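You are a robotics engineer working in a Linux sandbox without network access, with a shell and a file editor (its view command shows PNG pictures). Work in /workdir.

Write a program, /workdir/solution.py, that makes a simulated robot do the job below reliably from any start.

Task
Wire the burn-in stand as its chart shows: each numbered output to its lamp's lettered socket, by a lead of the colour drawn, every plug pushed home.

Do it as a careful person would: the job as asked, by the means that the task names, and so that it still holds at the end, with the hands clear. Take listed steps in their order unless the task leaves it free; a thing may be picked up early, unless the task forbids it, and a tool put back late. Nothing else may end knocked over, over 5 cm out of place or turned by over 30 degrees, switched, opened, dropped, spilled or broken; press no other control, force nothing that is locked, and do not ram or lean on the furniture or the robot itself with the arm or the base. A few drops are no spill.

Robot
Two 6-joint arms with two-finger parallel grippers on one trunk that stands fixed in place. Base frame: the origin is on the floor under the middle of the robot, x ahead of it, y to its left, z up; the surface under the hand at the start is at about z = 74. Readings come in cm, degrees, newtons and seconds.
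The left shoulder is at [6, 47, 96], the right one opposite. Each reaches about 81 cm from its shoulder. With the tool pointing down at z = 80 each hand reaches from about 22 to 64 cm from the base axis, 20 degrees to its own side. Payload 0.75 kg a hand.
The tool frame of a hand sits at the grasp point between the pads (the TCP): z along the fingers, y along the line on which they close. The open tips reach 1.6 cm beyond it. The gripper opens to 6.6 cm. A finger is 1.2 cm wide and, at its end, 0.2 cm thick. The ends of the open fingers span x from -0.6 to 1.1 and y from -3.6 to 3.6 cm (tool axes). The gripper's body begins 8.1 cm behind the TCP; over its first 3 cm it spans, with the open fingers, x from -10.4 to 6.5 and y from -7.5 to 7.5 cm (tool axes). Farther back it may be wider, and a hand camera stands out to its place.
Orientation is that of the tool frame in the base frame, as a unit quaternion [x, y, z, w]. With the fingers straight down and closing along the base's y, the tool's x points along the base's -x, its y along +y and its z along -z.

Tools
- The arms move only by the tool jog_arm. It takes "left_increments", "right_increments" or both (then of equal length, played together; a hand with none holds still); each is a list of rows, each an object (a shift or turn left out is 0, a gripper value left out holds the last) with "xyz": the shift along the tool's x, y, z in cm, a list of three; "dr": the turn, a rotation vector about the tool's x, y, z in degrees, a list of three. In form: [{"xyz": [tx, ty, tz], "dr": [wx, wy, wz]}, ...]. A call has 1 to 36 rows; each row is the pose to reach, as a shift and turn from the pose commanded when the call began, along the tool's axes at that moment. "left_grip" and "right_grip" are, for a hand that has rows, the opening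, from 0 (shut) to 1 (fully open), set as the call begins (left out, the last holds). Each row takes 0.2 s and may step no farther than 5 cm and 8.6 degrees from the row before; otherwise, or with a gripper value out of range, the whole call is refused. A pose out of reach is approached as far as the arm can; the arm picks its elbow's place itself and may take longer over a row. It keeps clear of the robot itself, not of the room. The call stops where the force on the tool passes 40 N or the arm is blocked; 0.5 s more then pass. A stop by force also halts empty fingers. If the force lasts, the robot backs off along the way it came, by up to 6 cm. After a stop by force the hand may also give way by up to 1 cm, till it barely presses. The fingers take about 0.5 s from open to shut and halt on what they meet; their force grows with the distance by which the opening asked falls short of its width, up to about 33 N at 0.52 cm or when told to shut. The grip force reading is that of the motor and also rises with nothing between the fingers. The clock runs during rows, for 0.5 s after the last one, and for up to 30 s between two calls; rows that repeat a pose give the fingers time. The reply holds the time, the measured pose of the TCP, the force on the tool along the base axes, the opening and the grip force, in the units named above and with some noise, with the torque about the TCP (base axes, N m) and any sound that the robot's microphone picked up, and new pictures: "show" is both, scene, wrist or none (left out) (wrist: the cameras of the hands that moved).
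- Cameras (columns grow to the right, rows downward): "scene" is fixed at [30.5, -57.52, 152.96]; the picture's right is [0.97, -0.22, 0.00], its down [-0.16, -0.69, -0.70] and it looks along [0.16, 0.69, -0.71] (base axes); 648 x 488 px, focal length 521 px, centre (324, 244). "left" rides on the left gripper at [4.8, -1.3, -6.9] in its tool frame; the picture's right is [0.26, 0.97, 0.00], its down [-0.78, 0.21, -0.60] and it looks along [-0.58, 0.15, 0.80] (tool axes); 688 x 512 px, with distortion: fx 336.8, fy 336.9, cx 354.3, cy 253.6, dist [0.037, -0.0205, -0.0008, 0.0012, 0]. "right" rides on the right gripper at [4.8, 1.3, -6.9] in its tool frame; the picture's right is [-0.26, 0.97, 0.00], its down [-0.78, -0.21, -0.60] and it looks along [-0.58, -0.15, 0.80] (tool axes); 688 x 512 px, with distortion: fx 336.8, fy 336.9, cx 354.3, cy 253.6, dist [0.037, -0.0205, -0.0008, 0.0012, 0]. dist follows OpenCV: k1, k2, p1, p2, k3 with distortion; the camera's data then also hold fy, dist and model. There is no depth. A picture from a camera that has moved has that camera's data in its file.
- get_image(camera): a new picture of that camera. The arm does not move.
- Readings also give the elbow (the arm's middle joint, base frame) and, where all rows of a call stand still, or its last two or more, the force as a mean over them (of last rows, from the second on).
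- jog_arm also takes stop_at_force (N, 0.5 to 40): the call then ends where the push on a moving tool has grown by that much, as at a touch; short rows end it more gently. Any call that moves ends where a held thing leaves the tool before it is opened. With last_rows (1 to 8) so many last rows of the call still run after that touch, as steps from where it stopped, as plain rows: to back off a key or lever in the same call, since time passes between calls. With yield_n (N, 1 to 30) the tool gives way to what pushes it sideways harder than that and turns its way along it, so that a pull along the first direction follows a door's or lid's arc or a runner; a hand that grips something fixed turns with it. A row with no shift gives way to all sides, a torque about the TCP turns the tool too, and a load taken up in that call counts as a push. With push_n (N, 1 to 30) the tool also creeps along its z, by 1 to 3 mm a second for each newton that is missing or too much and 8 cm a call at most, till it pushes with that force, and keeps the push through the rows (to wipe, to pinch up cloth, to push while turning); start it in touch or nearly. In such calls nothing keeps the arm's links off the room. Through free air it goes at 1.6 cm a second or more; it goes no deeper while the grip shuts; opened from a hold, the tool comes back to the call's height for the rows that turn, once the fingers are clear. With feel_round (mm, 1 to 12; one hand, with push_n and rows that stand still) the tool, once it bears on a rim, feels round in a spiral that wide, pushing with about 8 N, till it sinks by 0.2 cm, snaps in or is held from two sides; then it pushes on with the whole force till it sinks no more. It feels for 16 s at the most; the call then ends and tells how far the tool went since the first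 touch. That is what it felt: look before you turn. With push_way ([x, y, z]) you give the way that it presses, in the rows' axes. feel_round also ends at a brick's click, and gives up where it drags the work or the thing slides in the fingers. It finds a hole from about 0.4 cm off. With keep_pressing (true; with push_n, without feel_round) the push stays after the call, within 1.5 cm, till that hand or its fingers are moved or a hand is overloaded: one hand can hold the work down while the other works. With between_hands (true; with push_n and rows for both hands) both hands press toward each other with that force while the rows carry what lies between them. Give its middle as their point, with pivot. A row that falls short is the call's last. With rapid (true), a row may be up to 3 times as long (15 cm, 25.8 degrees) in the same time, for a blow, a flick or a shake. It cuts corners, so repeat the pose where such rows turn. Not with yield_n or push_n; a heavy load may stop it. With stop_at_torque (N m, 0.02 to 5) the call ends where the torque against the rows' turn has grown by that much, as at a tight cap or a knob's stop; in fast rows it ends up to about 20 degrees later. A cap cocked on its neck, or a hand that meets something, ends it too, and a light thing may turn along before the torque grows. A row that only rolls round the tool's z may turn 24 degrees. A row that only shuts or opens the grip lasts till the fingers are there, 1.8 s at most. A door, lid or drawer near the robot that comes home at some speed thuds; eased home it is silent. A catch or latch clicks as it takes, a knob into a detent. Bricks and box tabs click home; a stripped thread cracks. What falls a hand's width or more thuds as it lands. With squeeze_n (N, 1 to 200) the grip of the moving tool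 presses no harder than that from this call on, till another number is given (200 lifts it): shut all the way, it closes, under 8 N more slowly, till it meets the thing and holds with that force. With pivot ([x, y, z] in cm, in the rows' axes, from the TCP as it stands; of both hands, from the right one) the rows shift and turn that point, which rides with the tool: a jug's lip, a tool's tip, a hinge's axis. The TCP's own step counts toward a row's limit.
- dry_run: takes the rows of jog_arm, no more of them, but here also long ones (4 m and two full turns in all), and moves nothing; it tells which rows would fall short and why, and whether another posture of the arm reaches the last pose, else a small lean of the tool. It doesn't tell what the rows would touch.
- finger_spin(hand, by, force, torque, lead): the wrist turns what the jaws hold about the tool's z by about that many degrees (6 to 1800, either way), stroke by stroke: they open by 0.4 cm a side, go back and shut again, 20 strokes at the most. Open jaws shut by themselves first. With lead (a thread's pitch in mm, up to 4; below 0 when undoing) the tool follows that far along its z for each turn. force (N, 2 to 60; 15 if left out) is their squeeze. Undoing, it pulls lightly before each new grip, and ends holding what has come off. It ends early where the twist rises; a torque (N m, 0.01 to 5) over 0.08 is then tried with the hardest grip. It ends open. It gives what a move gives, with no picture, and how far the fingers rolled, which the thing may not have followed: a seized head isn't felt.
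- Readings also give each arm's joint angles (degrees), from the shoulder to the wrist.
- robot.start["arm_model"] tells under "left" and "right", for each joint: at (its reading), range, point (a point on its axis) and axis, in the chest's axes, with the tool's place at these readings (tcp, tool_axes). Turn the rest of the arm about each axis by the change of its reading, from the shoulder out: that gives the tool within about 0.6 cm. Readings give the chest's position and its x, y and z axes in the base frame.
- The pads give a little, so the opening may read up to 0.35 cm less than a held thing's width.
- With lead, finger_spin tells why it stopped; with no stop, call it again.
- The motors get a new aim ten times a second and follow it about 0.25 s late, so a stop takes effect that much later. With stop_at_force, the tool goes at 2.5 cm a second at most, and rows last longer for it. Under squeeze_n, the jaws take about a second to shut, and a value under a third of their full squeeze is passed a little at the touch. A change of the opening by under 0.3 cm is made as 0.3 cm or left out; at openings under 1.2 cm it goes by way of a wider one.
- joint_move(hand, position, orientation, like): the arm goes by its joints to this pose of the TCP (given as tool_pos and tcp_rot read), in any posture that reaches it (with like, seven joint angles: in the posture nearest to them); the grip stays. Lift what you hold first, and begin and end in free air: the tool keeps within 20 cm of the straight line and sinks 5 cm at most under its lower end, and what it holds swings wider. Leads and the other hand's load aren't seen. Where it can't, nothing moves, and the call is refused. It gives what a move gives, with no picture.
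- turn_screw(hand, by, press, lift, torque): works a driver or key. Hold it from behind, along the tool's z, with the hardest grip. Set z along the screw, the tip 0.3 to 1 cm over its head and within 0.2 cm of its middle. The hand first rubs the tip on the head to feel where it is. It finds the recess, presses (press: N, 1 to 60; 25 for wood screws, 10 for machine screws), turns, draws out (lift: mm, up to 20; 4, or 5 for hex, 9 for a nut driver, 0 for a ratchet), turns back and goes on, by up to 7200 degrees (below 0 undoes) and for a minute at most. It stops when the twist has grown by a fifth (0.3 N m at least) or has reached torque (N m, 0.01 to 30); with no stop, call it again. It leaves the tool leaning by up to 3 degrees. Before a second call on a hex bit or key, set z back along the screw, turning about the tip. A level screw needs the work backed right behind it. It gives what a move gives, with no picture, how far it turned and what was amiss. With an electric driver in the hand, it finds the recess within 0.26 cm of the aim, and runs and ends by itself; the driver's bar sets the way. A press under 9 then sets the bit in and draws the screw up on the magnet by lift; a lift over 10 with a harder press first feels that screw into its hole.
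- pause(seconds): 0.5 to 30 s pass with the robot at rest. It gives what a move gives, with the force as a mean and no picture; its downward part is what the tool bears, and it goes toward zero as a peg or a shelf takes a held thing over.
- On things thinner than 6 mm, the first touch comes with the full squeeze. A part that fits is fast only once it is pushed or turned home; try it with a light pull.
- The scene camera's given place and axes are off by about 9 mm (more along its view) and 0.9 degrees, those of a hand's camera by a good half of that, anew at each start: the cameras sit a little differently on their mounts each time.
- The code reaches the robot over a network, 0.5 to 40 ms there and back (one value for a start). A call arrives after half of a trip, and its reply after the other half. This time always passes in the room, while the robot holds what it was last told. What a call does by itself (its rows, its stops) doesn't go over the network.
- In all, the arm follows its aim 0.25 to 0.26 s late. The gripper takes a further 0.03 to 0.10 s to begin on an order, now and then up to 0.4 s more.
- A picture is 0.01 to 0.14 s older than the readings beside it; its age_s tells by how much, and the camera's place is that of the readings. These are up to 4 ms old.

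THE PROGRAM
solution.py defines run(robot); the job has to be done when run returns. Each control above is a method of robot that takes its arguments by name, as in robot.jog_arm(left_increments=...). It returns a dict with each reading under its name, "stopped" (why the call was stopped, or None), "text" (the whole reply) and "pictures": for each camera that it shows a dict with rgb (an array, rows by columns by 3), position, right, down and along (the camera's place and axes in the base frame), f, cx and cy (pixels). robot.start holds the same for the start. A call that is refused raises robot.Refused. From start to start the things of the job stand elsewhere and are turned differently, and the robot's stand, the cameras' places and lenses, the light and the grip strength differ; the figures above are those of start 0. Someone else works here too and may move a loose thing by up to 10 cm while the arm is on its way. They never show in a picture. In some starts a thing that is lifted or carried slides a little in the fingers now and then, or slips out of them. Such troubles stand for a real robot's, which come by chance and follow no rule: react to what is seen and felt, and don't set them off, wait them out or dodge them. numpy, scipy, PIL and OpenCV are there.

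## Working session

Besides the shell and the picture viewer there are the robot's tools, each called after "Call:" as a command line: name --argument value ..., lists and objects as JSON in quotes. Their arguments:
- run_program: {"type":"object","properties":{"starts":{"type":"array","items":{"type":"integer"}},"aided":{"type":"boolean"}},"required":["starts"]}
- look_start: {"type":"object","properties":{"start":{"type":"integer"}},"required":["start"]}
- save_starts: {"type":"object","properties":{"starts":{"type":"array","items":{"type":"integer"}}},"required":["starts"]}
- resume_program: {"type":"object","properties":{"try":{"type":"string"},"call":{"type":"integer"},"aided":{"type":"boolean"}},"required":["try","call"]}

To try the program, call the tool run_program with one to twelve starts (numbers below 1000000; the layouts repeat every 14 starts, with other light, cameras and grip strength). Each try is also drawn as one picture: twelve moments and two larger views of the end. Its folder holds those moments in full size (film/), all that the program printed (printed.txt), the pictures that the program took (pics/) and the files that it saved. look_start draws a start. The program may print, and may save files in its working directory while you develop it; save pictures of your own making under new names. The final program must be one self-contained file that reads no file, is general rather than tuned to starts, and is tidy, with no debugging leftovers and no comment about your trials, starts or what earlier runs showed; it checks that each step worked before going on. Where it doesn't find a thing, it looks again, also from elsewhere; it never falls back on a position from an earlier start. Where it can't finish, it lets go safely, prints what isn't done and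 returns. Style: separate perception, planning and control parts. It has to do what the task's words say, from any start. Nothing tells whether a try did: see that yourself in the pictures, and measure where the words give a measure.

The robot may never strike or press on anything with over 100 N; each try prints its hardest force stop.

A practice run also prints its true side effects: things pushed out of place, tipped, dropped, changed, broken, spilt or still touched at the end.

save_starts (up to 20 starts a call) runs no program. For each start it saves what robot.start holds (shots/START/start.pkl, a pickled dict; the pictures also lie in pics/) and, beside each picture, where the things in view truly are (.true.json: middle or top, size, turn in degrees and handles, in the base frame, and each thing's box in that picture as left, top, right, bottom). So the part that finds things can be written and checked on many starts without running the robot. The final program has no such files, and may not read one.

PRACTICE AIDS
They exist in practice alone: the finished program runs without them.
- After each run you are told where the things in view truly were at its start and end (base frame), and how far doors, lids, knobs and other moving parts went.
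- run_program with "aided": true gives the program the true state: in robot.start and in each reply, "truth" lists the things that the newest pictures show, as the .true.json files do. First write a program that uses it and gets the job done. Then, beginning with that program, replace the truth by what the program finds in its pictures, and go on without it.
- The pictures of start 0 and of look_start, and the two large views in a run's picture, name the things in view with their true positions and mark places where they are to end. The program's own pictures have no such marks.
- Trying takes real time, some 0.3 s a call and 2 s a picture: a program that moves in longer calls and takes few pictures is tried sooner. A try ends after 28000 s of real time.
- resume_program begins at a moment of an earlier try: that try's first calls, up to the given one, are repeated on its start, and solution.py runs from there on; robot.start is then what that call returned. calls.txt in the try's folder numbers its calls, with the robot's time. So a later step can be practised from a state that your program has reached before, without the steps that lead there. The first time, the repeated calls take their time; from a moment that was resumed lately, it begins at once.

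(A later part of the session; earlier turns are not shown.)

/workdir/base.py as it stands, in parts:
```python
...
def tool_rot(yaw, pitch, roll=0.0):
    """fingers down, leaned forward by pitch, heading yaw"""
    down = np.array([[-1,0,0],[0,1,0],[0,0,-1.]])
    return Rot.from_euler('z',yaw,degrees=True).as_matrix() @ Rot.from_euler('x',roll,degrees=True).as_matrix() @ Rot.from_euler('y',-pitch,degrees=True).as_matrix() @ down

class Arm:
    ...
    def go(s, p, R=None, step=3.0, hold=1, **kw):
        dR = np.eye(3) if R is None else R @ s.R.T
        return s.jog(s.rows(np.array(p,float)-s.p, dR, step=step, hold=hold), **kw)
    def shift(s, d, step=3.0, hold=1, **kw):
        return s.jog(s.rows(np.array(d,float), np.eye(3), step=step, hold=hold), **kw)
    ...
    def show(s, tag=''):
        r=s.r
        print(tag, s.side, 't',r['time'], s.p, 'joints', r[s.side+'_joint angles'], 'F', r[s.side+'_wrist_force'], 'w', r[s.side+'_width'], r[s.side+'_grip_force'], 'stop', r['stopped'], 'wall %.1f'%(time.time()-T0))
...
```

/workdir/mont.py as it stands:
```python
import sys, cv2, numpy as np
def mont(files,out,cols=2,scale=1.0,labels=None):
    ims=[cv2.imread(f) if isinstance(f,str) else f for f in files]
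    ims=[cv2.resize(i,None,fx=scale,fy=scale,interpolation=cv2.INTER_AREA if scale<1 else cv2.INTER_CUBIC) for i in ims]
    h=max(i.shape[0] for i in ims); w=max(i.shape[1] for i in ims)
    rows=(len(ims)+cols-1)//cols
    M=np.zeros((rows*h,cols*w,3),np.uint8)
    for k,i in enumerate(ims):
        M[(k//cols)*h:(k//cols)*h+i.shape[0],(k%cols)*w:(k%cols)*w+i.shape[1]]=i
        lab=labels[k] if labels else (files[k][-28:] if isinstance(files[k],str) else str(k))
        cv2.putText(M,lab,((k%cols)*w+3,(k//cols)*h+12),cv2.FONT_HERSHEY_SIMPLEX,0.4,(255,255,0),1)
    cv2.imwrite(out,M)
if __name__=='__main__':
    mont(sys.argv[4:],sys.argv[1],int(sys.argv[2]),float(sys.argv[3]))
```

Call:
run_program --starts '[0]' --aided true

```text
start 0: the program ran to its end; ended at 35 s after 26 calls; force stops 0; side effects: none; picture: runs/003_start0/film.png
truly, at the start (base frame, cm): red lead middle [30.0, 19.2, 74.3]; red plug middle [39.2, 21.5, 74.6], turned -90.0 degrees; red plug middle [39.2, 16.9, 74.6], turned -90.0 degrees; yellow lead middle [26.1, 29.4, 74.3]; yellow plug middle [35.5, 31.0, 74.6], turned -94.0 degrees; yellow plug middle [35.2, 26.4, 74.6], turned -94.0 degrees; yellow lead middle [29.3, -17.2, 74.4]; yellow plug middle [38.4, -14.8, 74.7], turned -90.0 degrees; yellow plug middle [38.7, -19.5, 74.6], turned -91.0 degrees; red lead middle [28.6, 37.7, 74.3]; red plug middle [35.4, 44.4, 74.6], turned -59.0 degrees; red plug middle [37.7, 40.5, 74.6], turned -59.0 degrees; yellow lead middle [35.9, 14.0, 74.3]; yellow plug middle [45.5, 15.9, 74.6], turned -102.0 degrees; yellow plug middle [44.6, 11.4, 74.6], turned -102.0 degrees; red lead middle [33.3, 1.1, 74.3]
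truly, at the end (base frame, cm): red lead middle [30.0, 19.2, 74.3]; red plug middle [39.2, 16.9, 74.6], turned -90.0 degrees; yellow lead middle [26.1, 29.4, 74.3]; yellow plug middle [35.2, 26.4, 74.6], turned -94.0 degrees; yellow lead middle [29.3, -17.2, 74.4]; yellow plug middle [38.4, -14.8, 74.7], turned -90.0 degrees; yellow plug middle [38.7, -19.5, 74.6], turned -91.0 degrees; red lead middle [28.6, 37.7, 74.3]; red plug middle [35.4, 44.4, 74.6], turned -59.0 degrees; yellow lead middle [35.9, 14.0, 74.3]; yellow plug middle [45.5, 15.9, 74.6], turned -102.0 degrees; yellow plug middle [44.6, 11.4, 74.6], turned -102.0 degrees; red lead middle [33.3, 1.1, 74.3]; red plug middle [42.1, 4.8, 74.6], turned -81.0 degrees; red plug middle [42.8, 0.3, 74.6], turned -81.0 degrees; red lead middle [35.8, -22.7, 74.3]
-14.32  84.34] joints [49.4, 27.0, 0.0, 100.8, -38.1, 37.1, 77.3] F [-0.9, -1.0, 0.3] w 6.59 0.0 stop None wall 19.2
 right t 30.2 [ 44.12 -14.86  84.1 ] joints [48.6, 27.3, 0.0, 100.8, -37.5, 37.2, 75.9] F [-0.7, -0.1, 0.8] w 6.59 0.1 stop None wall 20.4
[('red lead', [30.0, 19.2, 74.3]), ('yellow lead', [26.1, 29.4, 74.3]), ('yellow lead', [29.3, -17.2, 74.4]), ('yellow plug', [38.4, -14.8, 74.7]), ('yellow plug', [38.7, -19.5, 74.6]), ('red lead', [28.6, 37.7, 74.3]), ('red plug', [35.4, 44.4, 74.6]), ('red plug', [37.7, 40.5, 74.6]), ('yellow lead', [35.9, 14.0, 74.3]), ('yellow plug', [45.5, 15.9, 74.6]), ('yellow plug', [44.6, 11.4, 74.6]), ('red lead', [33.3, 1.1, 74.3]), ('red plug', [42.1, 4.8, 74.6]), ('red plug', [42.8, 0.3, 74.6]), ('red lead', [35.8, -22.7, 74.3]), ('red plug', [45.3, -19.9, 74.6])]
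 right t 31.9 [44.08 -0.46 83.44] joints [58.9, 48.7, 0.0, 61.8, -30.5, 57.5, 72.7] F [-3.3, -4.7, -0.2] w 6.59 0.0 stop None wall 21.2
 right t 32.8 [44.16 -0.09 83.89] joints [59.1, 49.3, 0.0, 59.9, -30.5, 58.9, 72.7] F [-2.5, -5.2, 1.5] w 6.59 0.1 stop None wall 22.6
[('red lead', [30.0, 19.2, 74.3]), ('yellow lead', [26.1, 29.4, 74.3]), ('yellow lead', [29.3, -17.2, 74.4]), ('yellow plug', [38.4, -14.8, 74.7]), ('yellow plug', [38.7, -19.5, 74.6]), ('red lead', [28.6, 37.7, 74.3]), ('red plug', [35.4, 44.4, 74.6]), ('red plug', [37.7, 40.5, 74.6]), ('yellow lead', [35.9, 14.0, 74.3]), ('yellow plug', [45.5, 15.9, 74.6]), ('yellow plug', [44.6, 11.4, 74.6]), ('red lead', [33.3, 1.1, 74.3]), ('red plug', [42.1, 4.8, 74.6]), ('red plug', [42.8, 0.3, 74.6]), ('red lead', [35.8, -22.7, 74.3]), ('red plug', [45.3, -19.9, 74.6])]
 right t 33.9 [43.97  6.11 83.38] joints [62.3, 71.8, 0.0, 16.3, -27.0, 79.1, 64.2] F [-1.0, -2.1, 0.5] w 6.59 0.0 stop None wall 23.0
 right t 34.6 [44.14  6.45 83.64] joints [62.3, 72.0, 0.0, 15.5, -26.9, 78.7, 64.2] F [0.8, 1.5, -0.9] w 6.59 0.1 stop None wall 24.2
[('red lead', [30.0, 19.2, 74.3]), ('yellow lead', [26.1, 29.4, 74.3]), ('yellow lead', [29.3, -17.2, 74.4]), ('yellow plug', [38.4, -14.8, 74.7]), ('yellow plug', [38.7, -19.5, 74.6]), ('red lead', [28.6, 37.7, 74.3]), ('red plug', [35.4, 44.4, 74.6]), ('red plug', [37.7, 40.5, 74.6]), ('yellow lead', [35.9, 14.0, 74.3]), ('yellow plug', [45.5, 15.9, 74.6]), ('yellow plug', [44.6, 11.4, 74.6]), ('red lead', [33.3, 1.1, 74.3]), ('red plug', [42.1, 4.8, 74.6]), ('red plug', [42.8, 0.3, 74.6]), ('red lead', [35.8, -22.7, 74.3]), ('red plug', [45.3, -19.9, 74.6])]
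```

```bash
cd /workdir; ls runs/003_start0 runs/003_start0/pics; cut -c1-400 runs/003_start0/printed.txt | grep -v "^\[(" | head -90; cat runs/003_start0/calls.txt | cut -c1-200 | head; python3 mont.py tmp/m1.png 3 0.95 runs/003_start0/pics/*left.png
```

```text
runs/003_start0:
calls.txt
film
film.png
log.pkl
pics
printed.txt
solution.py

runs/003_start0/pics:
000_left.json
000_left.png
000_right.json
000_right.png
000_scene.json
000_scene.png
003_left.json
003_left.png
006_left.json
006_left.png
008_left.json
008_left.png
011_left.json
011_left.png
013_left.json
013_left.png
015_left.json
015_left.png
018_left.json
018_left.png
019_scene.json
019_scene.png
023_right.json
023_right.png
025_right.json
025_right.png
028_right.json
028_right.png
030_right.json
030_right.png
031_scene.json
031_scene.png
[{'name': 'red lead', 'centre': [30.0, 19.2, 74.3], 'corners': [[24.3, 20.8, 74.2], [24.1, 17.5, 74.2], [37.2, 16.9, 74.6], [37.2, 21.5, 74.6]], 'top_z': 74.7}, {'name': 'red plug', 'centre': [39.2, 21.5, 74.6], 'size': [1.3, 1.3, 4.6], 'yaw': -90.0, 'tilt': 90, 'foot_top_z': [74.0, 75.3]}, {'name': 'red plug', 'centre': [39.2, 16.9, 74.6], 'size': [1.3, 1.3, 4.6], 'yaw': -90.0, 'tilt': 90, 'foot_
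 right t 2.5 [ 27.88 -29.89 100.11] joints [54.4, -26.9, 0.0, 132.3, -27.4, 58.7, 65.4] F [1.0, 2.0, 0.6] w 6.59 0.1 stop None wall 1.0
time: 2.5
left_tool_pos: [31.18, 27.98, 115.16]
left_tcp_rot: [0.001, 1.0, 0.006, -0.006]
left_wrist_force: [-0.1, -1.0, 1.4]
left_wrist_torque: [0.02, 0.02, -0.02]
left_width: 6.59
left_grip_force: 0.0
left_joint angles: [37.1, -5.2, 0.0, 78.3, -0.1, 107.9, 37.0]
left_elbow: [8.51, 45.09, 126.39]
right_tool_pos: [27.88, -29.89, 100.11]
right_tcp_rot: [0.0, 0.967, 0.008, 0.256]
right_wrist_force: [1.0, 2.0, 0.6]
right_wrist_torque: [-0.02, 0.04, -0.02]
right_width: 6.59
right_grip_force: 0.1
right_joint angles: [54.4, -26.9, 0.0, 132.3, -27.4, 58.7, 65.4]
right_elbow: [1.21, -53.7, 125.4]
right joints allow a turn about the tool's z of: [110.0, -240.0]
chest position: [0.01, -0.02, 96.01]
chest axes: [[1.0, 0.0, 0.0], [0.0, 1.0, 0.0], [0.0, 0.0, 1.0]]
 left t 4.7 [36.22 25.09 98.46] joints [51.6, -9.7, 0.0, 125.1, -44.3, 46.4, 78.5] F [0.6, -0.5, 0.9] w 6.59 0.1 stop None wall 1.8
 left t 5.5 [35.99 25.07 98.02] joints [51.9, -9.6, 0.0, 125.7, -44.5, 45.9, 78.7] F [-0.1, -0.8, 1.3] w 6.59 0.1 stop None wall 3.2
 left t 7.1 [39.38 25.24 87.48] joints [43.0, 7.6, 0.0, 124.4, -39.8, 32.1, 73.5] F [-2.6, 1.2, 0.4] w 6.59 0.0 stop None wall 3.9
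 left t 8.0 [40.1  24.82 88.04] joints [42.6, 7.9, 0.0, 122.8, -38.9, 32.5, 72.6] F [-2.7, 2.9, 0.2] w 6.59 0.1 stop None wall 5.0
 left t 9.3 [44.4  29.57 84.46] joints [31.5, 13.6, 0.0, 123.7, -44.6, 21.8, 70.6] F [-0.1, 0.1, 0.9] w 6.59 0.1 stop None wall 5.5
 left t 10.2 [44.09 29.88 83.96] joints [31.3, 13.8, 0.0, 124.7, -45.6, 21.1, 71.1] F [-0.4, -0.2, 2.2] w 6.59 0.1 stop None wall 6.6
 left t 11.9 [43.76 15.69 83.62] joints [48.5, 27.0, 0.0, 102.4, -38.6, 37.0, 76.8] F [-2.7, 2.2, 0.5] w 6.59 0.2 stop None wall 7.3
 left t 12.8 [44.06 15.13 84.01] joints [48.6, 27.3, 0.0, 101.0, -38.0, 37.5, 76.9] F [-2.1, 2.3, 0.3] w 6.59 0.0 stop None wall 8.7
 left t 14.3 [45.89 24.4  80.27] joints [36.9, 25.3, 0.0, 114.4, -48.2, 23.2, 78.6] F [1.7, -2.0, -1.2] w 6.59 0.0 stop None wall 9.3
 left t 15.2 [46.04 25.01 81.02] joints [36.2, 23.9, 0.0, 115.3, -48.5, 23.2, 78.3] F [2.6, -1.3, -1.0] w 6.59 0.0 stop None wall 10.4
 left t 16.3 [47.56 25.14 85.58] joints [34.7, 19.6, 0.0, 110.4, -34.6, 30.0, 61.8] F [-0.3, -0.2, -2.5] w 6.59 0.1 stop None wall 10.8
 left t 17.2 [47.9  25.07 85.93] joints [34.5, 19.5, 0.0, 109.9, -34.3, 30.0, 61.3] F [-0.4, 0.0, -1.2] w 6.59 0.0 stop None wall 11.9
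 left t 19.7 [44.67  0.37 85.21] joints [58.7, 47.4, 0.0, 61.2, -31.2, 58.1, 72.6] F [-2.7, 5.2, 1.3] w 6.59 0.0 stop None wall 13.2
 left t 20.6 [44.16  0.09 84.01] joints [59.1, 48.7, 0.0, 61.0, -31.0, 57.8, 72.9] F [-2.2, 4.8, -0.3] w 6.59 0.0 stop None wall 14.5
dict_keys(['stopped', 'text', 'taken', 'truth', 'pictures'])
taken
 left t 24.2 [30.16 34.63 99.67] joints [40.3, -31.0, 0.0, 136.1, -22.8, 52.9, 50.6] F [2.1, -1.5, 1.0] w 6.59 0.2 stop None wall 16.3
 right t 26.5 [ 36.07 -10.51  97.66] joints [64.9, 13.1, 0.0, 98.2, -43.5, 58.5, 85.0] F [-1.5, -3.1, -0.6] w 6.59 0.1 stop None wall 17.1
 right t 27.4 [ 36.08 -10.04  98.03] joints [65.2, 13.5, 0.0, 97.0, -43.4, 59.0, 85.0] F [-1.5, -4.0, 0.0] w 6.59 0.0 stop None wall 18.5
 right t 29.3 [ 43.81 -14.32  84.34] joints [49.4, 27.0, 0.0, 100.8, -38.1, 37.1, 77.3] F [-0.9, -1.0, 0.3] w 6.59 0.0 stop None wall 19.2
 right t 30.2 [ 44.12 -14.86  84.1 ] joints [48.6, 27.3, 0.0, 100.8, -37.5, 37.2, 75.9] F [-0.7, -0.1, 0.8] w 6.59 0.1 stop None wall 20.4
 right t 31.9 [44.08 -0.46 83.44] joints [58.9, 48.7, 0.0, 61.8, -30.5, 57.5, 72.7] F [-3.3, -4.7, -0.2] w 6.59 0.0 stop None wall 21.2
 right t 32.8 [44.16 -0.09 83.89] joints [59.1, 49.3, 0.0, 59.9, -30.5, 58.9, 72.7] F [-2.5, -5.2, 1.5] w 6.59 0.1 stop None wall 22.6
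 right t 33.9 [43.97  6.11 83.38] joints [62.3, 71.8, 0.0, 16.3, -27.0, 79.1, 64.2] F [-1.0, -2.1, 0.5] w 6.59 0.0 stop None wall 23.0
 right t 34.6 [44.14  6.45 83.64] joints [62.3, 72.0, 0.0, 15.5, -26.9, 78.7, 64.2] F [0.8, 1.5, -0.9] w 6.59 0.1 stop None wall 24.2
1 2.5 s jog_arm
2 4.7 s jog_arm
3 5.5 s jog_arm
4 7.1 s jog_arm
5 8.0 s jog_arm
6 9.3 s jog_arm
7 10.2 s jog_arm
8 11.9 s jog_arm
9 12.8 s jog_arm
10 14.3 s jog_arm
```

View /workdir/tmp/m1.png

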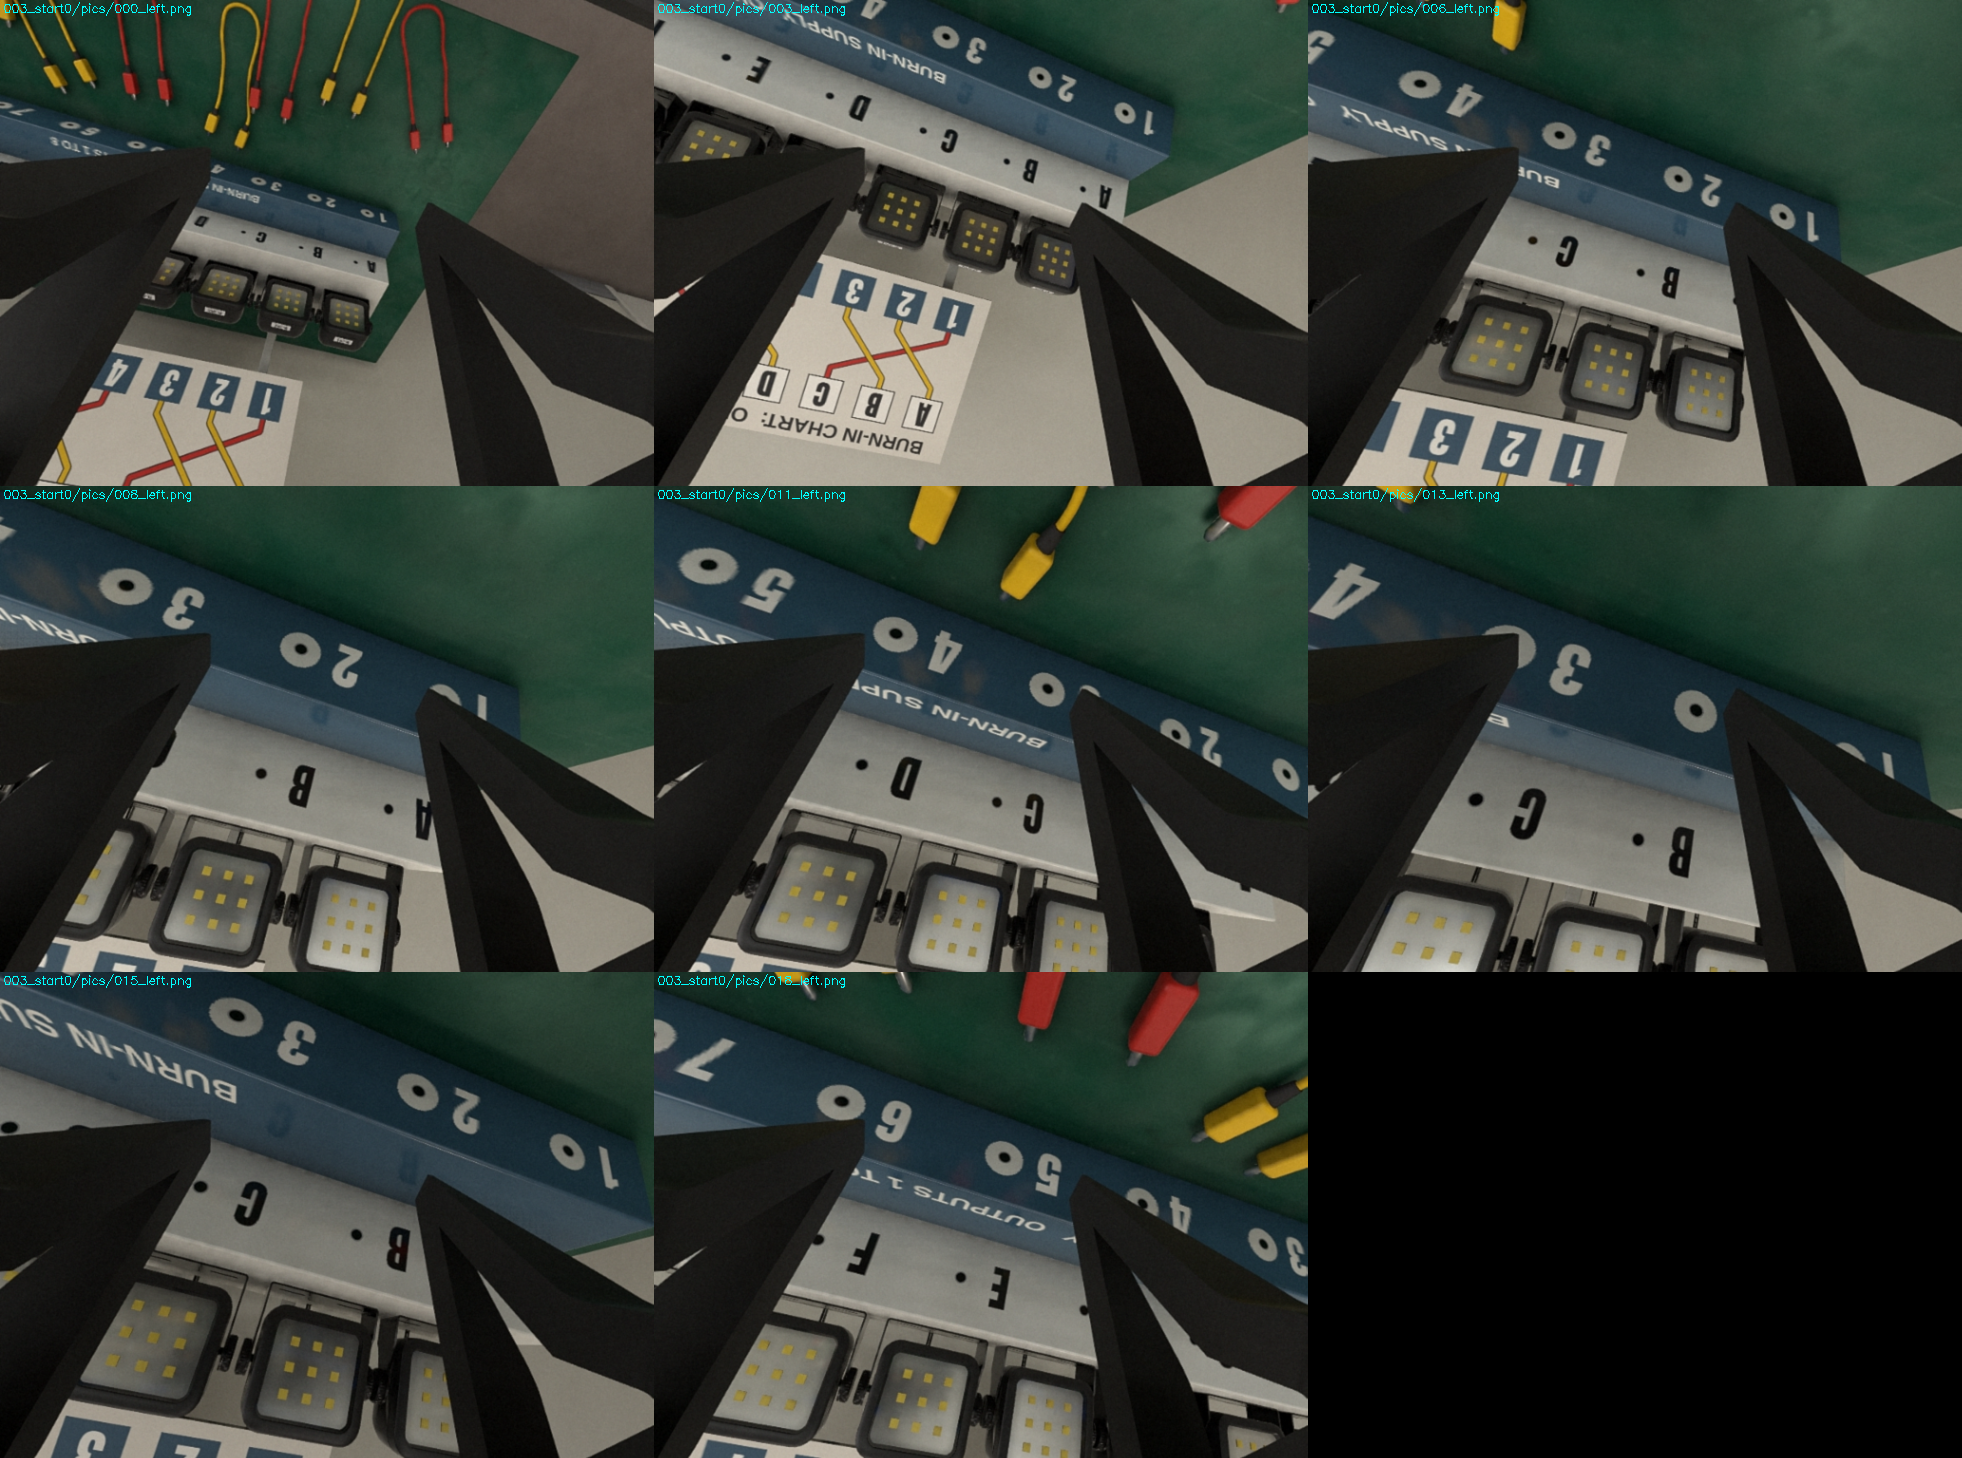

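```bash
cd /workdir; cat > tools.py <<'E'
import numpy as np, cv2, pickle, json
from scipy.spatial.transform import Rotation as Rot
def K_of(p):
    return np.array([[p['f'],0,p['cx']],[0,p.get('fy',p['f']),p['cy']],[0,0,1.]]), np.array(p.get('dist',np.zeros(5)),float)
def pose_of(p):
    M=np.stack([p['right'],p['down'],p['along']],1); u,_,vt=np.linalg.svd(M)
    return u@vt, np.array(p['position'],float)
def project(p,X,pose=None):
    R,t=pose or pose_of(p); K,d=K_of(p)
    Xc=(np.atleast_2d(X)-t)@R
    return cv2.projectPoints(Xc.astype(float),np.zeros(3),np.zeros(3),K,d)[0][:,0]
def rays(p,uv):
    K,d=K_of(p)
    n=cv2.undistortPoints(np.array(uv,float).reshape(-1,1,2),K,d)[:,0]
    return np.c_[n,np.ones(len(n))]
def dots(rgb):
    g=rgb.astype(np.float32).mean(2)
    out=[]
    bg=cv2.morphologyEx(cv2.GaussianBlur(g,(0,0),0.7),cv2.MORPH_CLOSE,cv2.getStructuringElement(cv2.MORPH_ELLIPSE,(25,25)))
    m=((g<0.62*bg)&(bg>70)).astype(np.uint8)
    n,lab,st,c=cv2.connectedComponentsWithStats(m)
    for i in range(1,n):
        x,y,w,h,a=st[i]
        if a<5 or a>500 or max(w,h)>28: continue
        ys,xs=np.nonzero(lab[y:y+h,x:x+w]==i)
        ev=np.linalg.eigvalsh(np.cov(np.stack([xs,ys]),bias=True)+np.eye(2)/12)
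        if a/(4*np.pi*np.sqrt(ev.prod()))<0.93 or ev[1]/ev[0]>5: continue
        x0,y0=max(x-2,0),max(y-2,0)
        mm=cv2.dilate((lab[y0:y+h+2,x0:x+w+2]==i).astype(np.uint8),np.ones((3,3)))
        W=np.clip(1-g[y0:y+h+2,x0:x+w+2]/bg[y0:y+h+2,x0:x+w+2]-0.15,0,1)*mm
        yy,xx=np.mgrid[:W.shape[0],:W.shape[1]]
        out.append((x0+(W*xx).sum()/W.sum(),y0+(W*yy).sum()/W.sum(),2*np.sqrt(ev[1])))
    return np.array(out).reshape(-1,3)
def pics(log):
    out=[]
    for side,r in log:
        for cam,p in r.get('pictures',{}).items():
            out.append((cam,p,r))
    return out
E
cat > an1.py <<'E'
from tools import *
from mont import mont
log=pickle.load(open('runs/003_start0/log.pkl','rb'))[1:]
P=[x for x in pics(log) if x[0]!='scene']
ims=[]
for k,(cam,p,r) in enumerate(P):
    im=p['rgb'][:,:,::-1].copy()
    D=dots(p['rgb'])
    for j,(u,v,s) in enumerate(D):
        cv2.circle(im,(int(u),int(v)),int(s)+3,(0,0,255),1); cv2.putText(im,str(j),(int(u)+6,int(v)-6),0,0.5,(0,255,255),1)
    ims.append(im)
mont(ims,'tmp/m1.png',4,0.72)
E
python3 an1.py
```

```text
(no output)
```

View /workdir/tmp/m1.png

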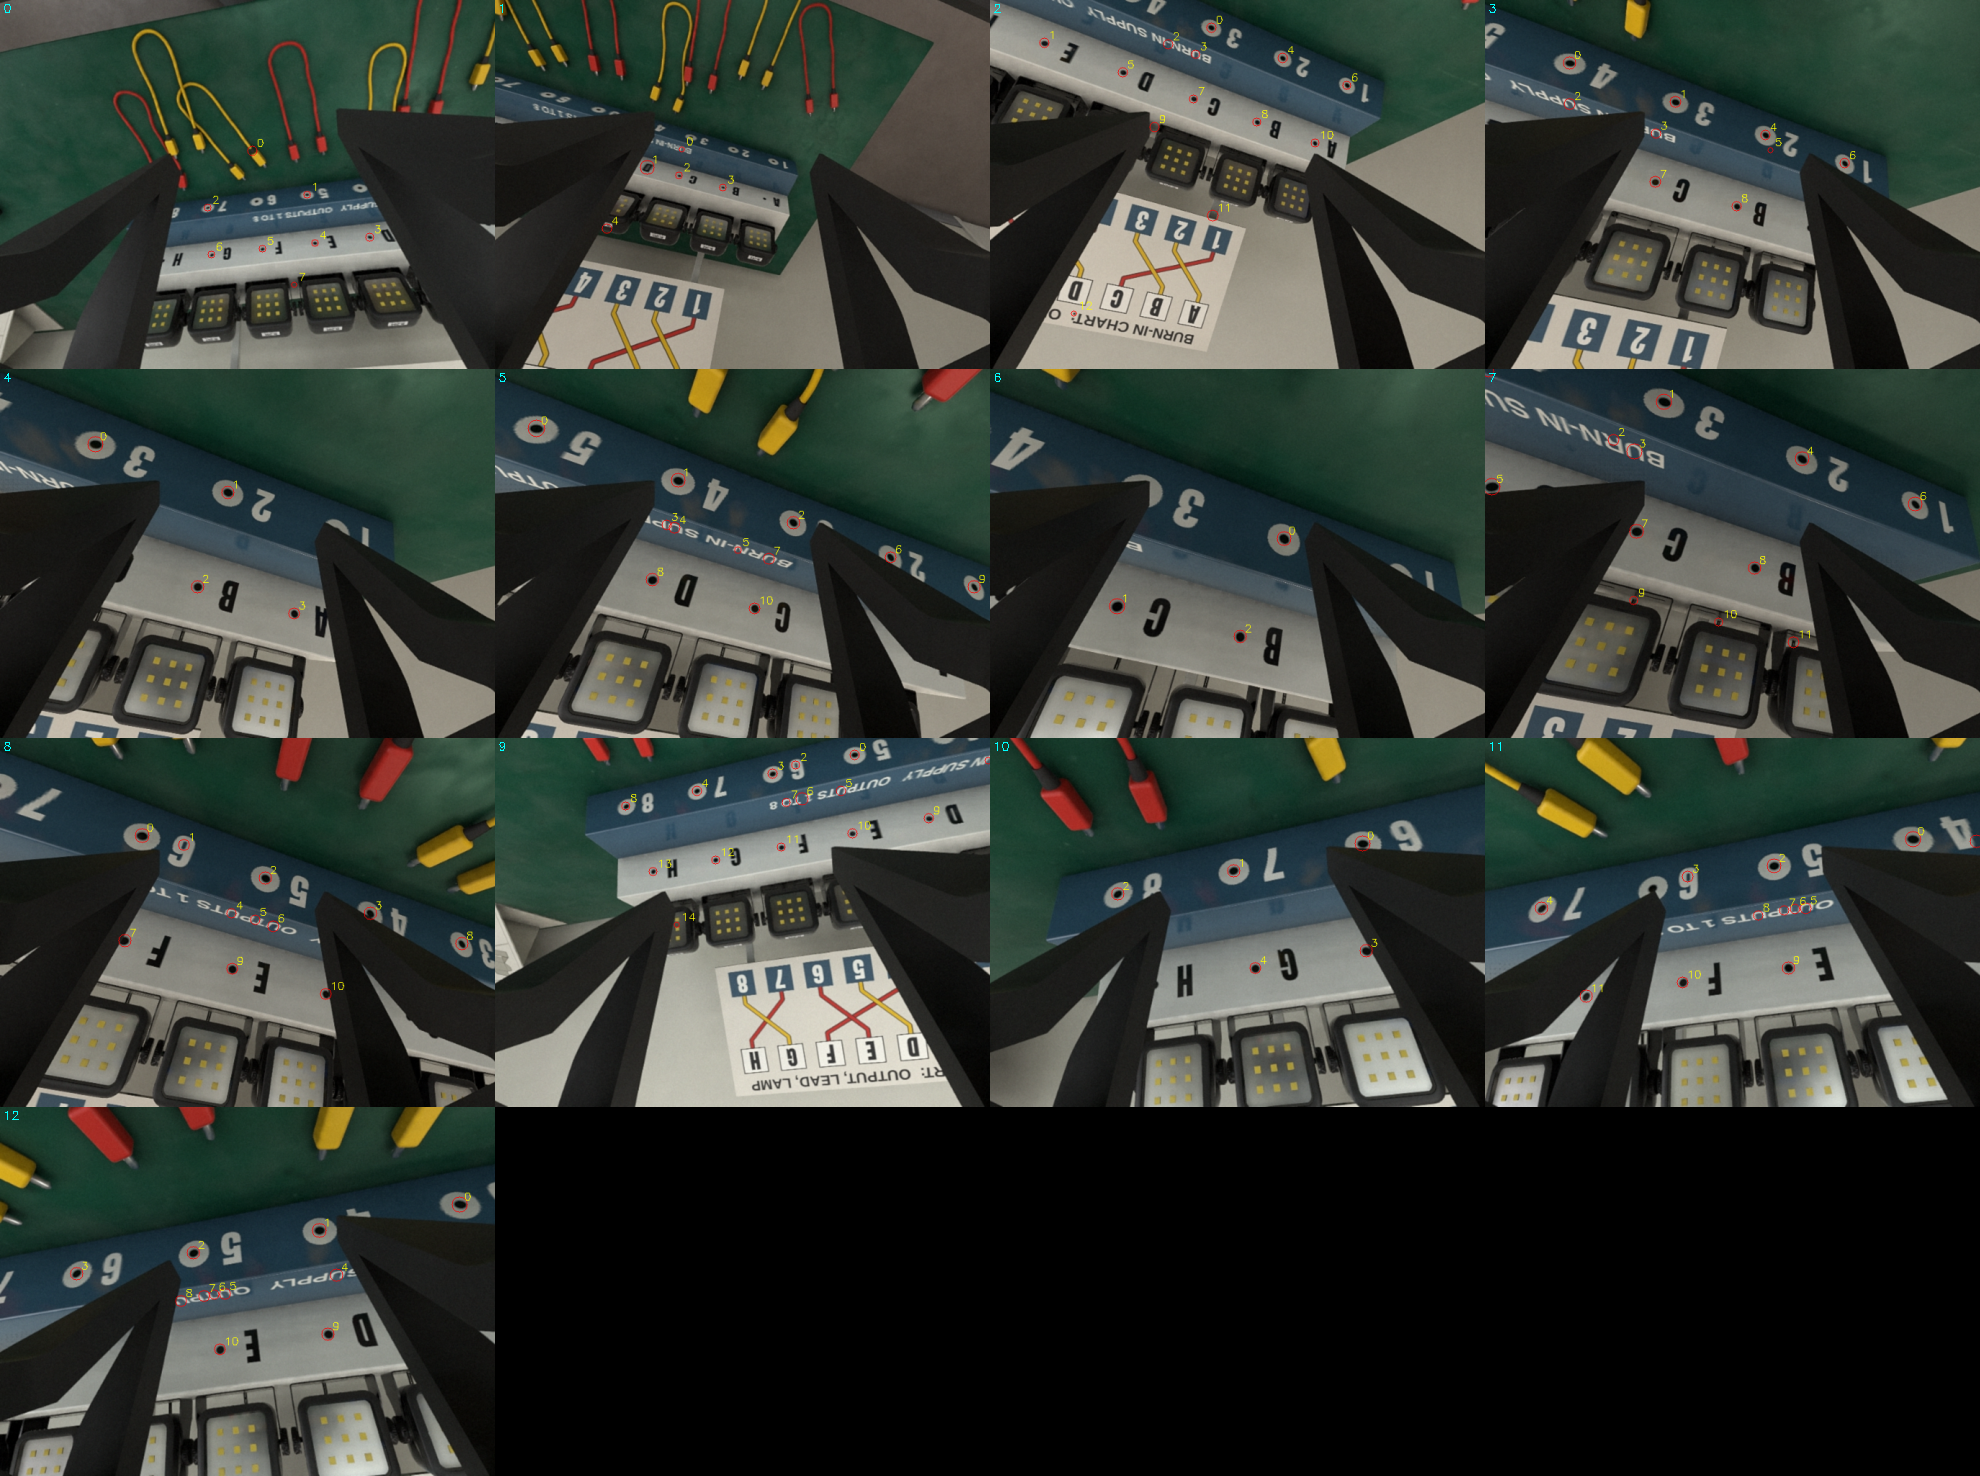

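```bash
cd /workdir; cat > an2.py <<'E'
from tools import *
from scipy.optimize import least_squares
np.set_printoptions(precision=2,suppress=True,linewidth=150)
log=pickle.load(open('runs/003_start0/log.pkl','rb'))[1:]
P=[x for x in pics(log) if x[0]!='scene']
lab={0:{1:'5',2:'7',3:'D',4:'E',5:'F',6:'G'},2:{0:'3',4:'2',6:'1',1:'E',5:'D',7:'C',8:'B',10:'A'},3:{0:'4',1:'3',4:'2',6:'1',7:'C',8:'B'},4:{0:'3',1:'2',2:'B',3:'A'},
5:{0:'5',1:'4',2:'3',6:'2',9:'1',8:'D',10:'C'},7:{1:'3',4:'2',6:'1',7:'C',8:'B'},8:{0:'6',2:'5',8:'3',9:'E'},9:{0:'5',3:'6',4:'7',8:'8',9:'D',10:'E',11:'F',12:'G',13:'H'},
11:{0:'4',2:'5',4:'7',9:'E',10:'F',11:'G'},12:{0:'3',1:'4',2:'5',3:'6',9:'D',10:'E'}}
obs={k:(list(v.values()),dots(P[k][1]['rgb'])[list(v.keys())]) for k,v in lab.items()}
def model(names,g):
    x,y,z,yaw,d,dx,dy,dz=g
    X=np.array([[0,(4.5-int(n))*d,0] if n.isdigit() else [dx,(3.5-(ord(n)-65))*d+dy,dz] for n in names])
    return X@Rot.from_euler('z',yaw,degrees=True).as_matrix().T+[x,y,z]
ks=list(obs)
def cam(k,e):
    R,t=pose_of(P[k][1]); return Rot.from_rotvec(e[:3],degrees=True).as_matrix()@R,t+e[3:]
def res(v):
    out=[]
    for i,k in enumerate(ks):
        e=v[8+6*i:14+6*i]
        out+=[((project(P[k][1],model(obs[k][0],v[:8]),cam(k,e))-obs[k][1][:,:2])/0.2).ravel(),e[:3]/3,e[3:]/0.6]
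    return np.concatenate(out)
s=least_squares(res,np.r_[55,5,77,0,7,5,0,6,np.zeros(6*len(ks))])
print(s.x[:8])
for i,k in enumerate(ks):
    e=s.x[8+6*i:14+6*i]
    r=project(P[k][1],model(obs[k][0],s.x[:8]),cam(k,e))-obs[k][1][:,:2]
    R,t=cam(k,e)
    dist=(model(obs[k][0],s.x[:8])-t)@R[:,2]
    print(k,P[k][0],e,'rms',np.sqrt((r**2).mean()).round(2), obs[k][1][:,2]*dist/336.8*2)
# rectify faces
g=s.x[:8]; Rz=Rot.from_euler('z',g[3],degrees=True).as_matrix()
ims=[]
for k in [2,3,5,7,9,12]:
    i=ks.index(k); e=s.x[8+6*i:14+6*i]
    for dx,dz in [(g[5],g[7]),(0,0)]:
        yy,zz=np.meshgrid(np.arange(32,-32,-1/30),np.arange(3.5,-3.5,-1/30))
        X=np.stack([np.full_like(yy,dx),yy,zz+dz],-1).reshape(-1,3)@Rz.T+g[:3]
        uv=project(P[k][1],X,cam(k,e)).reshape(*yy.shape,2).astype(np.float32)
        im=cv2.remap(P[k][1]['rgb'][:,:,::-1],uv[...,0],uv[...,1],cv2.INTER_CUBIC)
        im[::30,::30]=(0,0,255);im[::30,1::30]=(0,0,255)
        ims.append(im)
cv2.imwrite('tmp/m1.png',np.vstack(ims[2:10]))
E
python3 an2.py
```

```text
[50.82  5.93 77.06 -2.    8.92  5.9  -0.    5.79]
0 right [ 2.24  1.34  3.32 -0.18  0.3  -0.09] rms 0.03 [0.63 0.59 0.77 0.65 0.63 0.68]
2 left [-4.65  0.92  0.71 -0.03  0.22 -0.16] rms 0.02 [0.75 0.73 0.72 0.85 0.76 0.74 0.74 0.67]
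3 left [-4.42  0.2   1.77  0.23  0.07  0.05] rms 0.01 [0.83 0.72 0.67 0.72 0.74 0.69]
4 left [-4.39 -0.29  2.03  0.5  -0.05  0.08] rms 0.02 [0.8  0.7  0.73 0.73]
5 left [-4.36  0.51  1.7  -0.08  0.06  0.07] rms 0.02 [0.85 0.73 0.69 0.71 0.8  0.77 0.69]
7 left [-4.42 -0.49  1.83  0.3  -0.12  0.09] rms 0.02 [0.76 0.7  0.72 0.77 0.67]
8 left [-4.3   1.09  0.98 -0.57  0.23  0.12] rms 0.02 [0.78 0.7  0.78 0.7 ]
9 right [-1.98  1.76  1.4  -0.56  0.11 -0.26] rms 0.02 [0.73 0.69 0.71 0.7  0.78 0.75 0.69 0.69 0.7 ]
11 right [-0.78  1.34  1.82  0.03 -0.41 -0.04] rms 0.02 [0.81 0.72 0.76 0.72 0.72 0.78]
12 right [-0.72  1.28  2.6   0.36 -0.4   0.14] rms 0.02 [0.82 0.71 0.7  0.74 0.74 0.71]
```

View /workdir/tmp/m1.png

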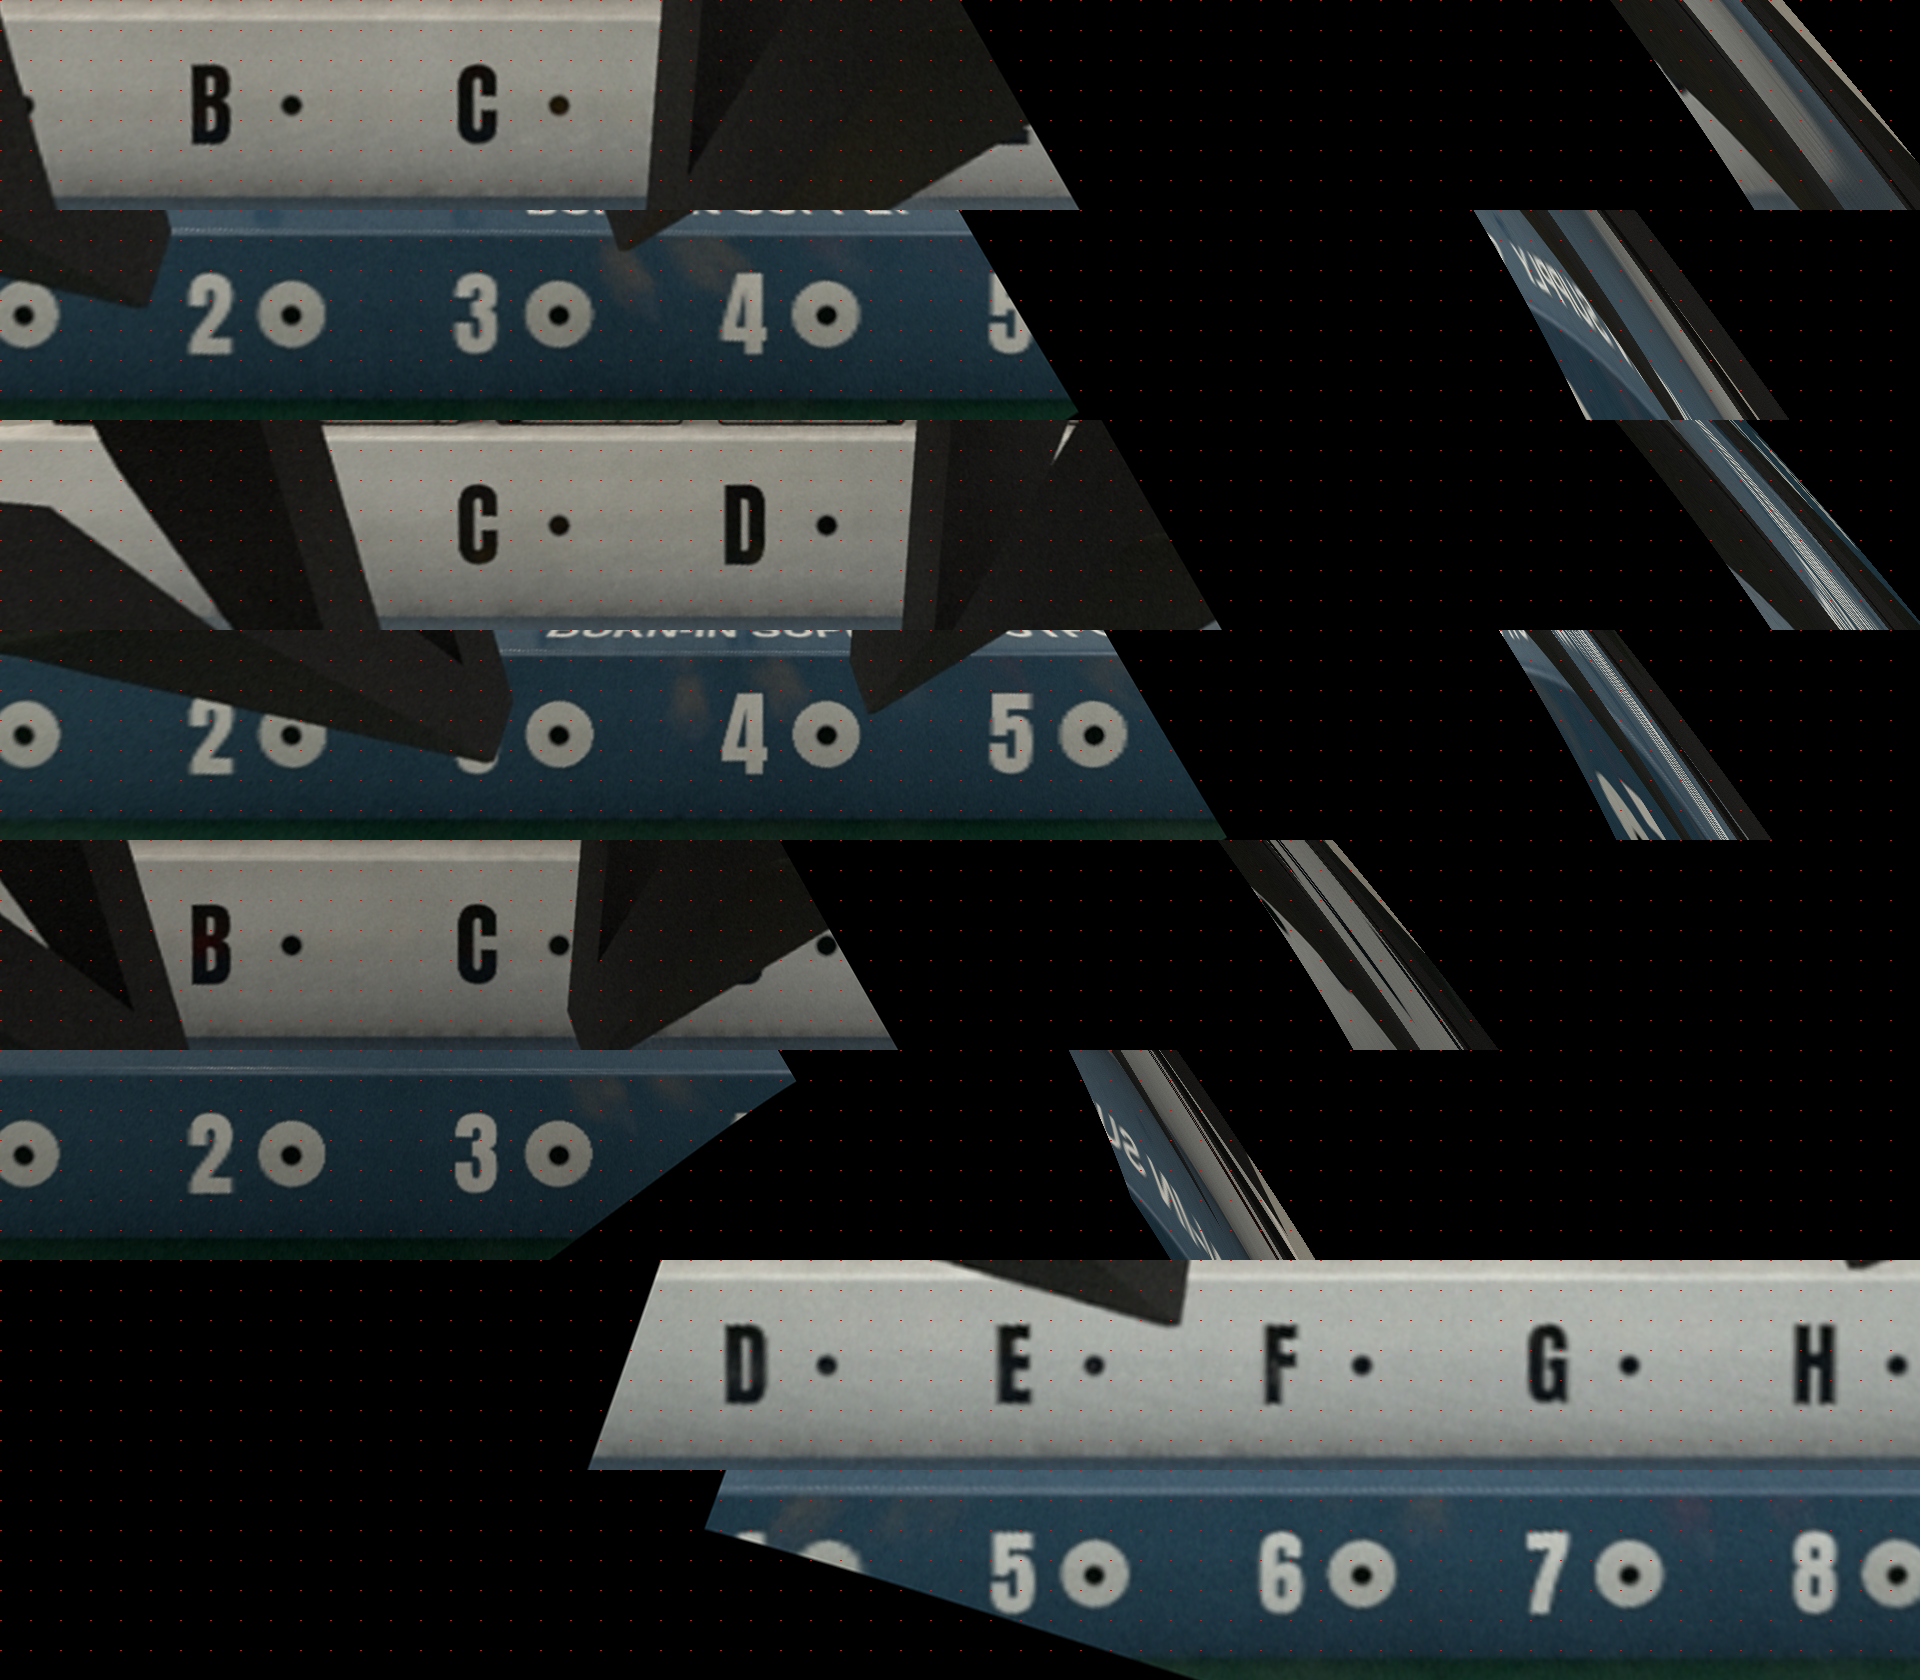

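```bash
cd /workdir; cat > exp2.py <<'E'
def run(robot):
    log=[]
    rng=np.random.default_rng(1)
    L=Arm(robot,'left',log); R=Arm(robot,'right',log)
    for A,sg in ((L,1),(R,-1)):
        A.go([30,30*sg,102],tool_rot(0,45))
    for A,sg in ((L,1),(R,-1)):
        A.go([34,20*sg,106],tool_rot(0,70))
        for g in (1,0.6,0.35,0.2,0.0,1):
            A.shift([0,0,0],grip=g,hold=4,show='wrist'); A.show()
        A.go([34,20*sg,100],tool_rot(0,35))
        for k in range(26):
            p=np.array([rng.uniform(32,43),sg*rng.uniform(0,32)+(6 if sg>0 else 0),rng.uniform(82,90)])
            A.go(p,tool_rot(rng.uniform(-20,20),rng.uniform(22,42),rng.uniform(-5,5)),show='wrist'); A.show()
            if k%4==0:
                for j in range(3):
                    d=rng.normal(size=3)*0.3
                    p0=A.p
                    A.shift(d,show='wrist'); print(d.round(2),(A.p-p0).round(2))
        A.go([30,35*sg,100],tool_rot(0,30))
    pickle.dump(log,open('log.pkl','wb'))
E
cat base.py exp2.py > solution.py
```

```text
(no output)
```

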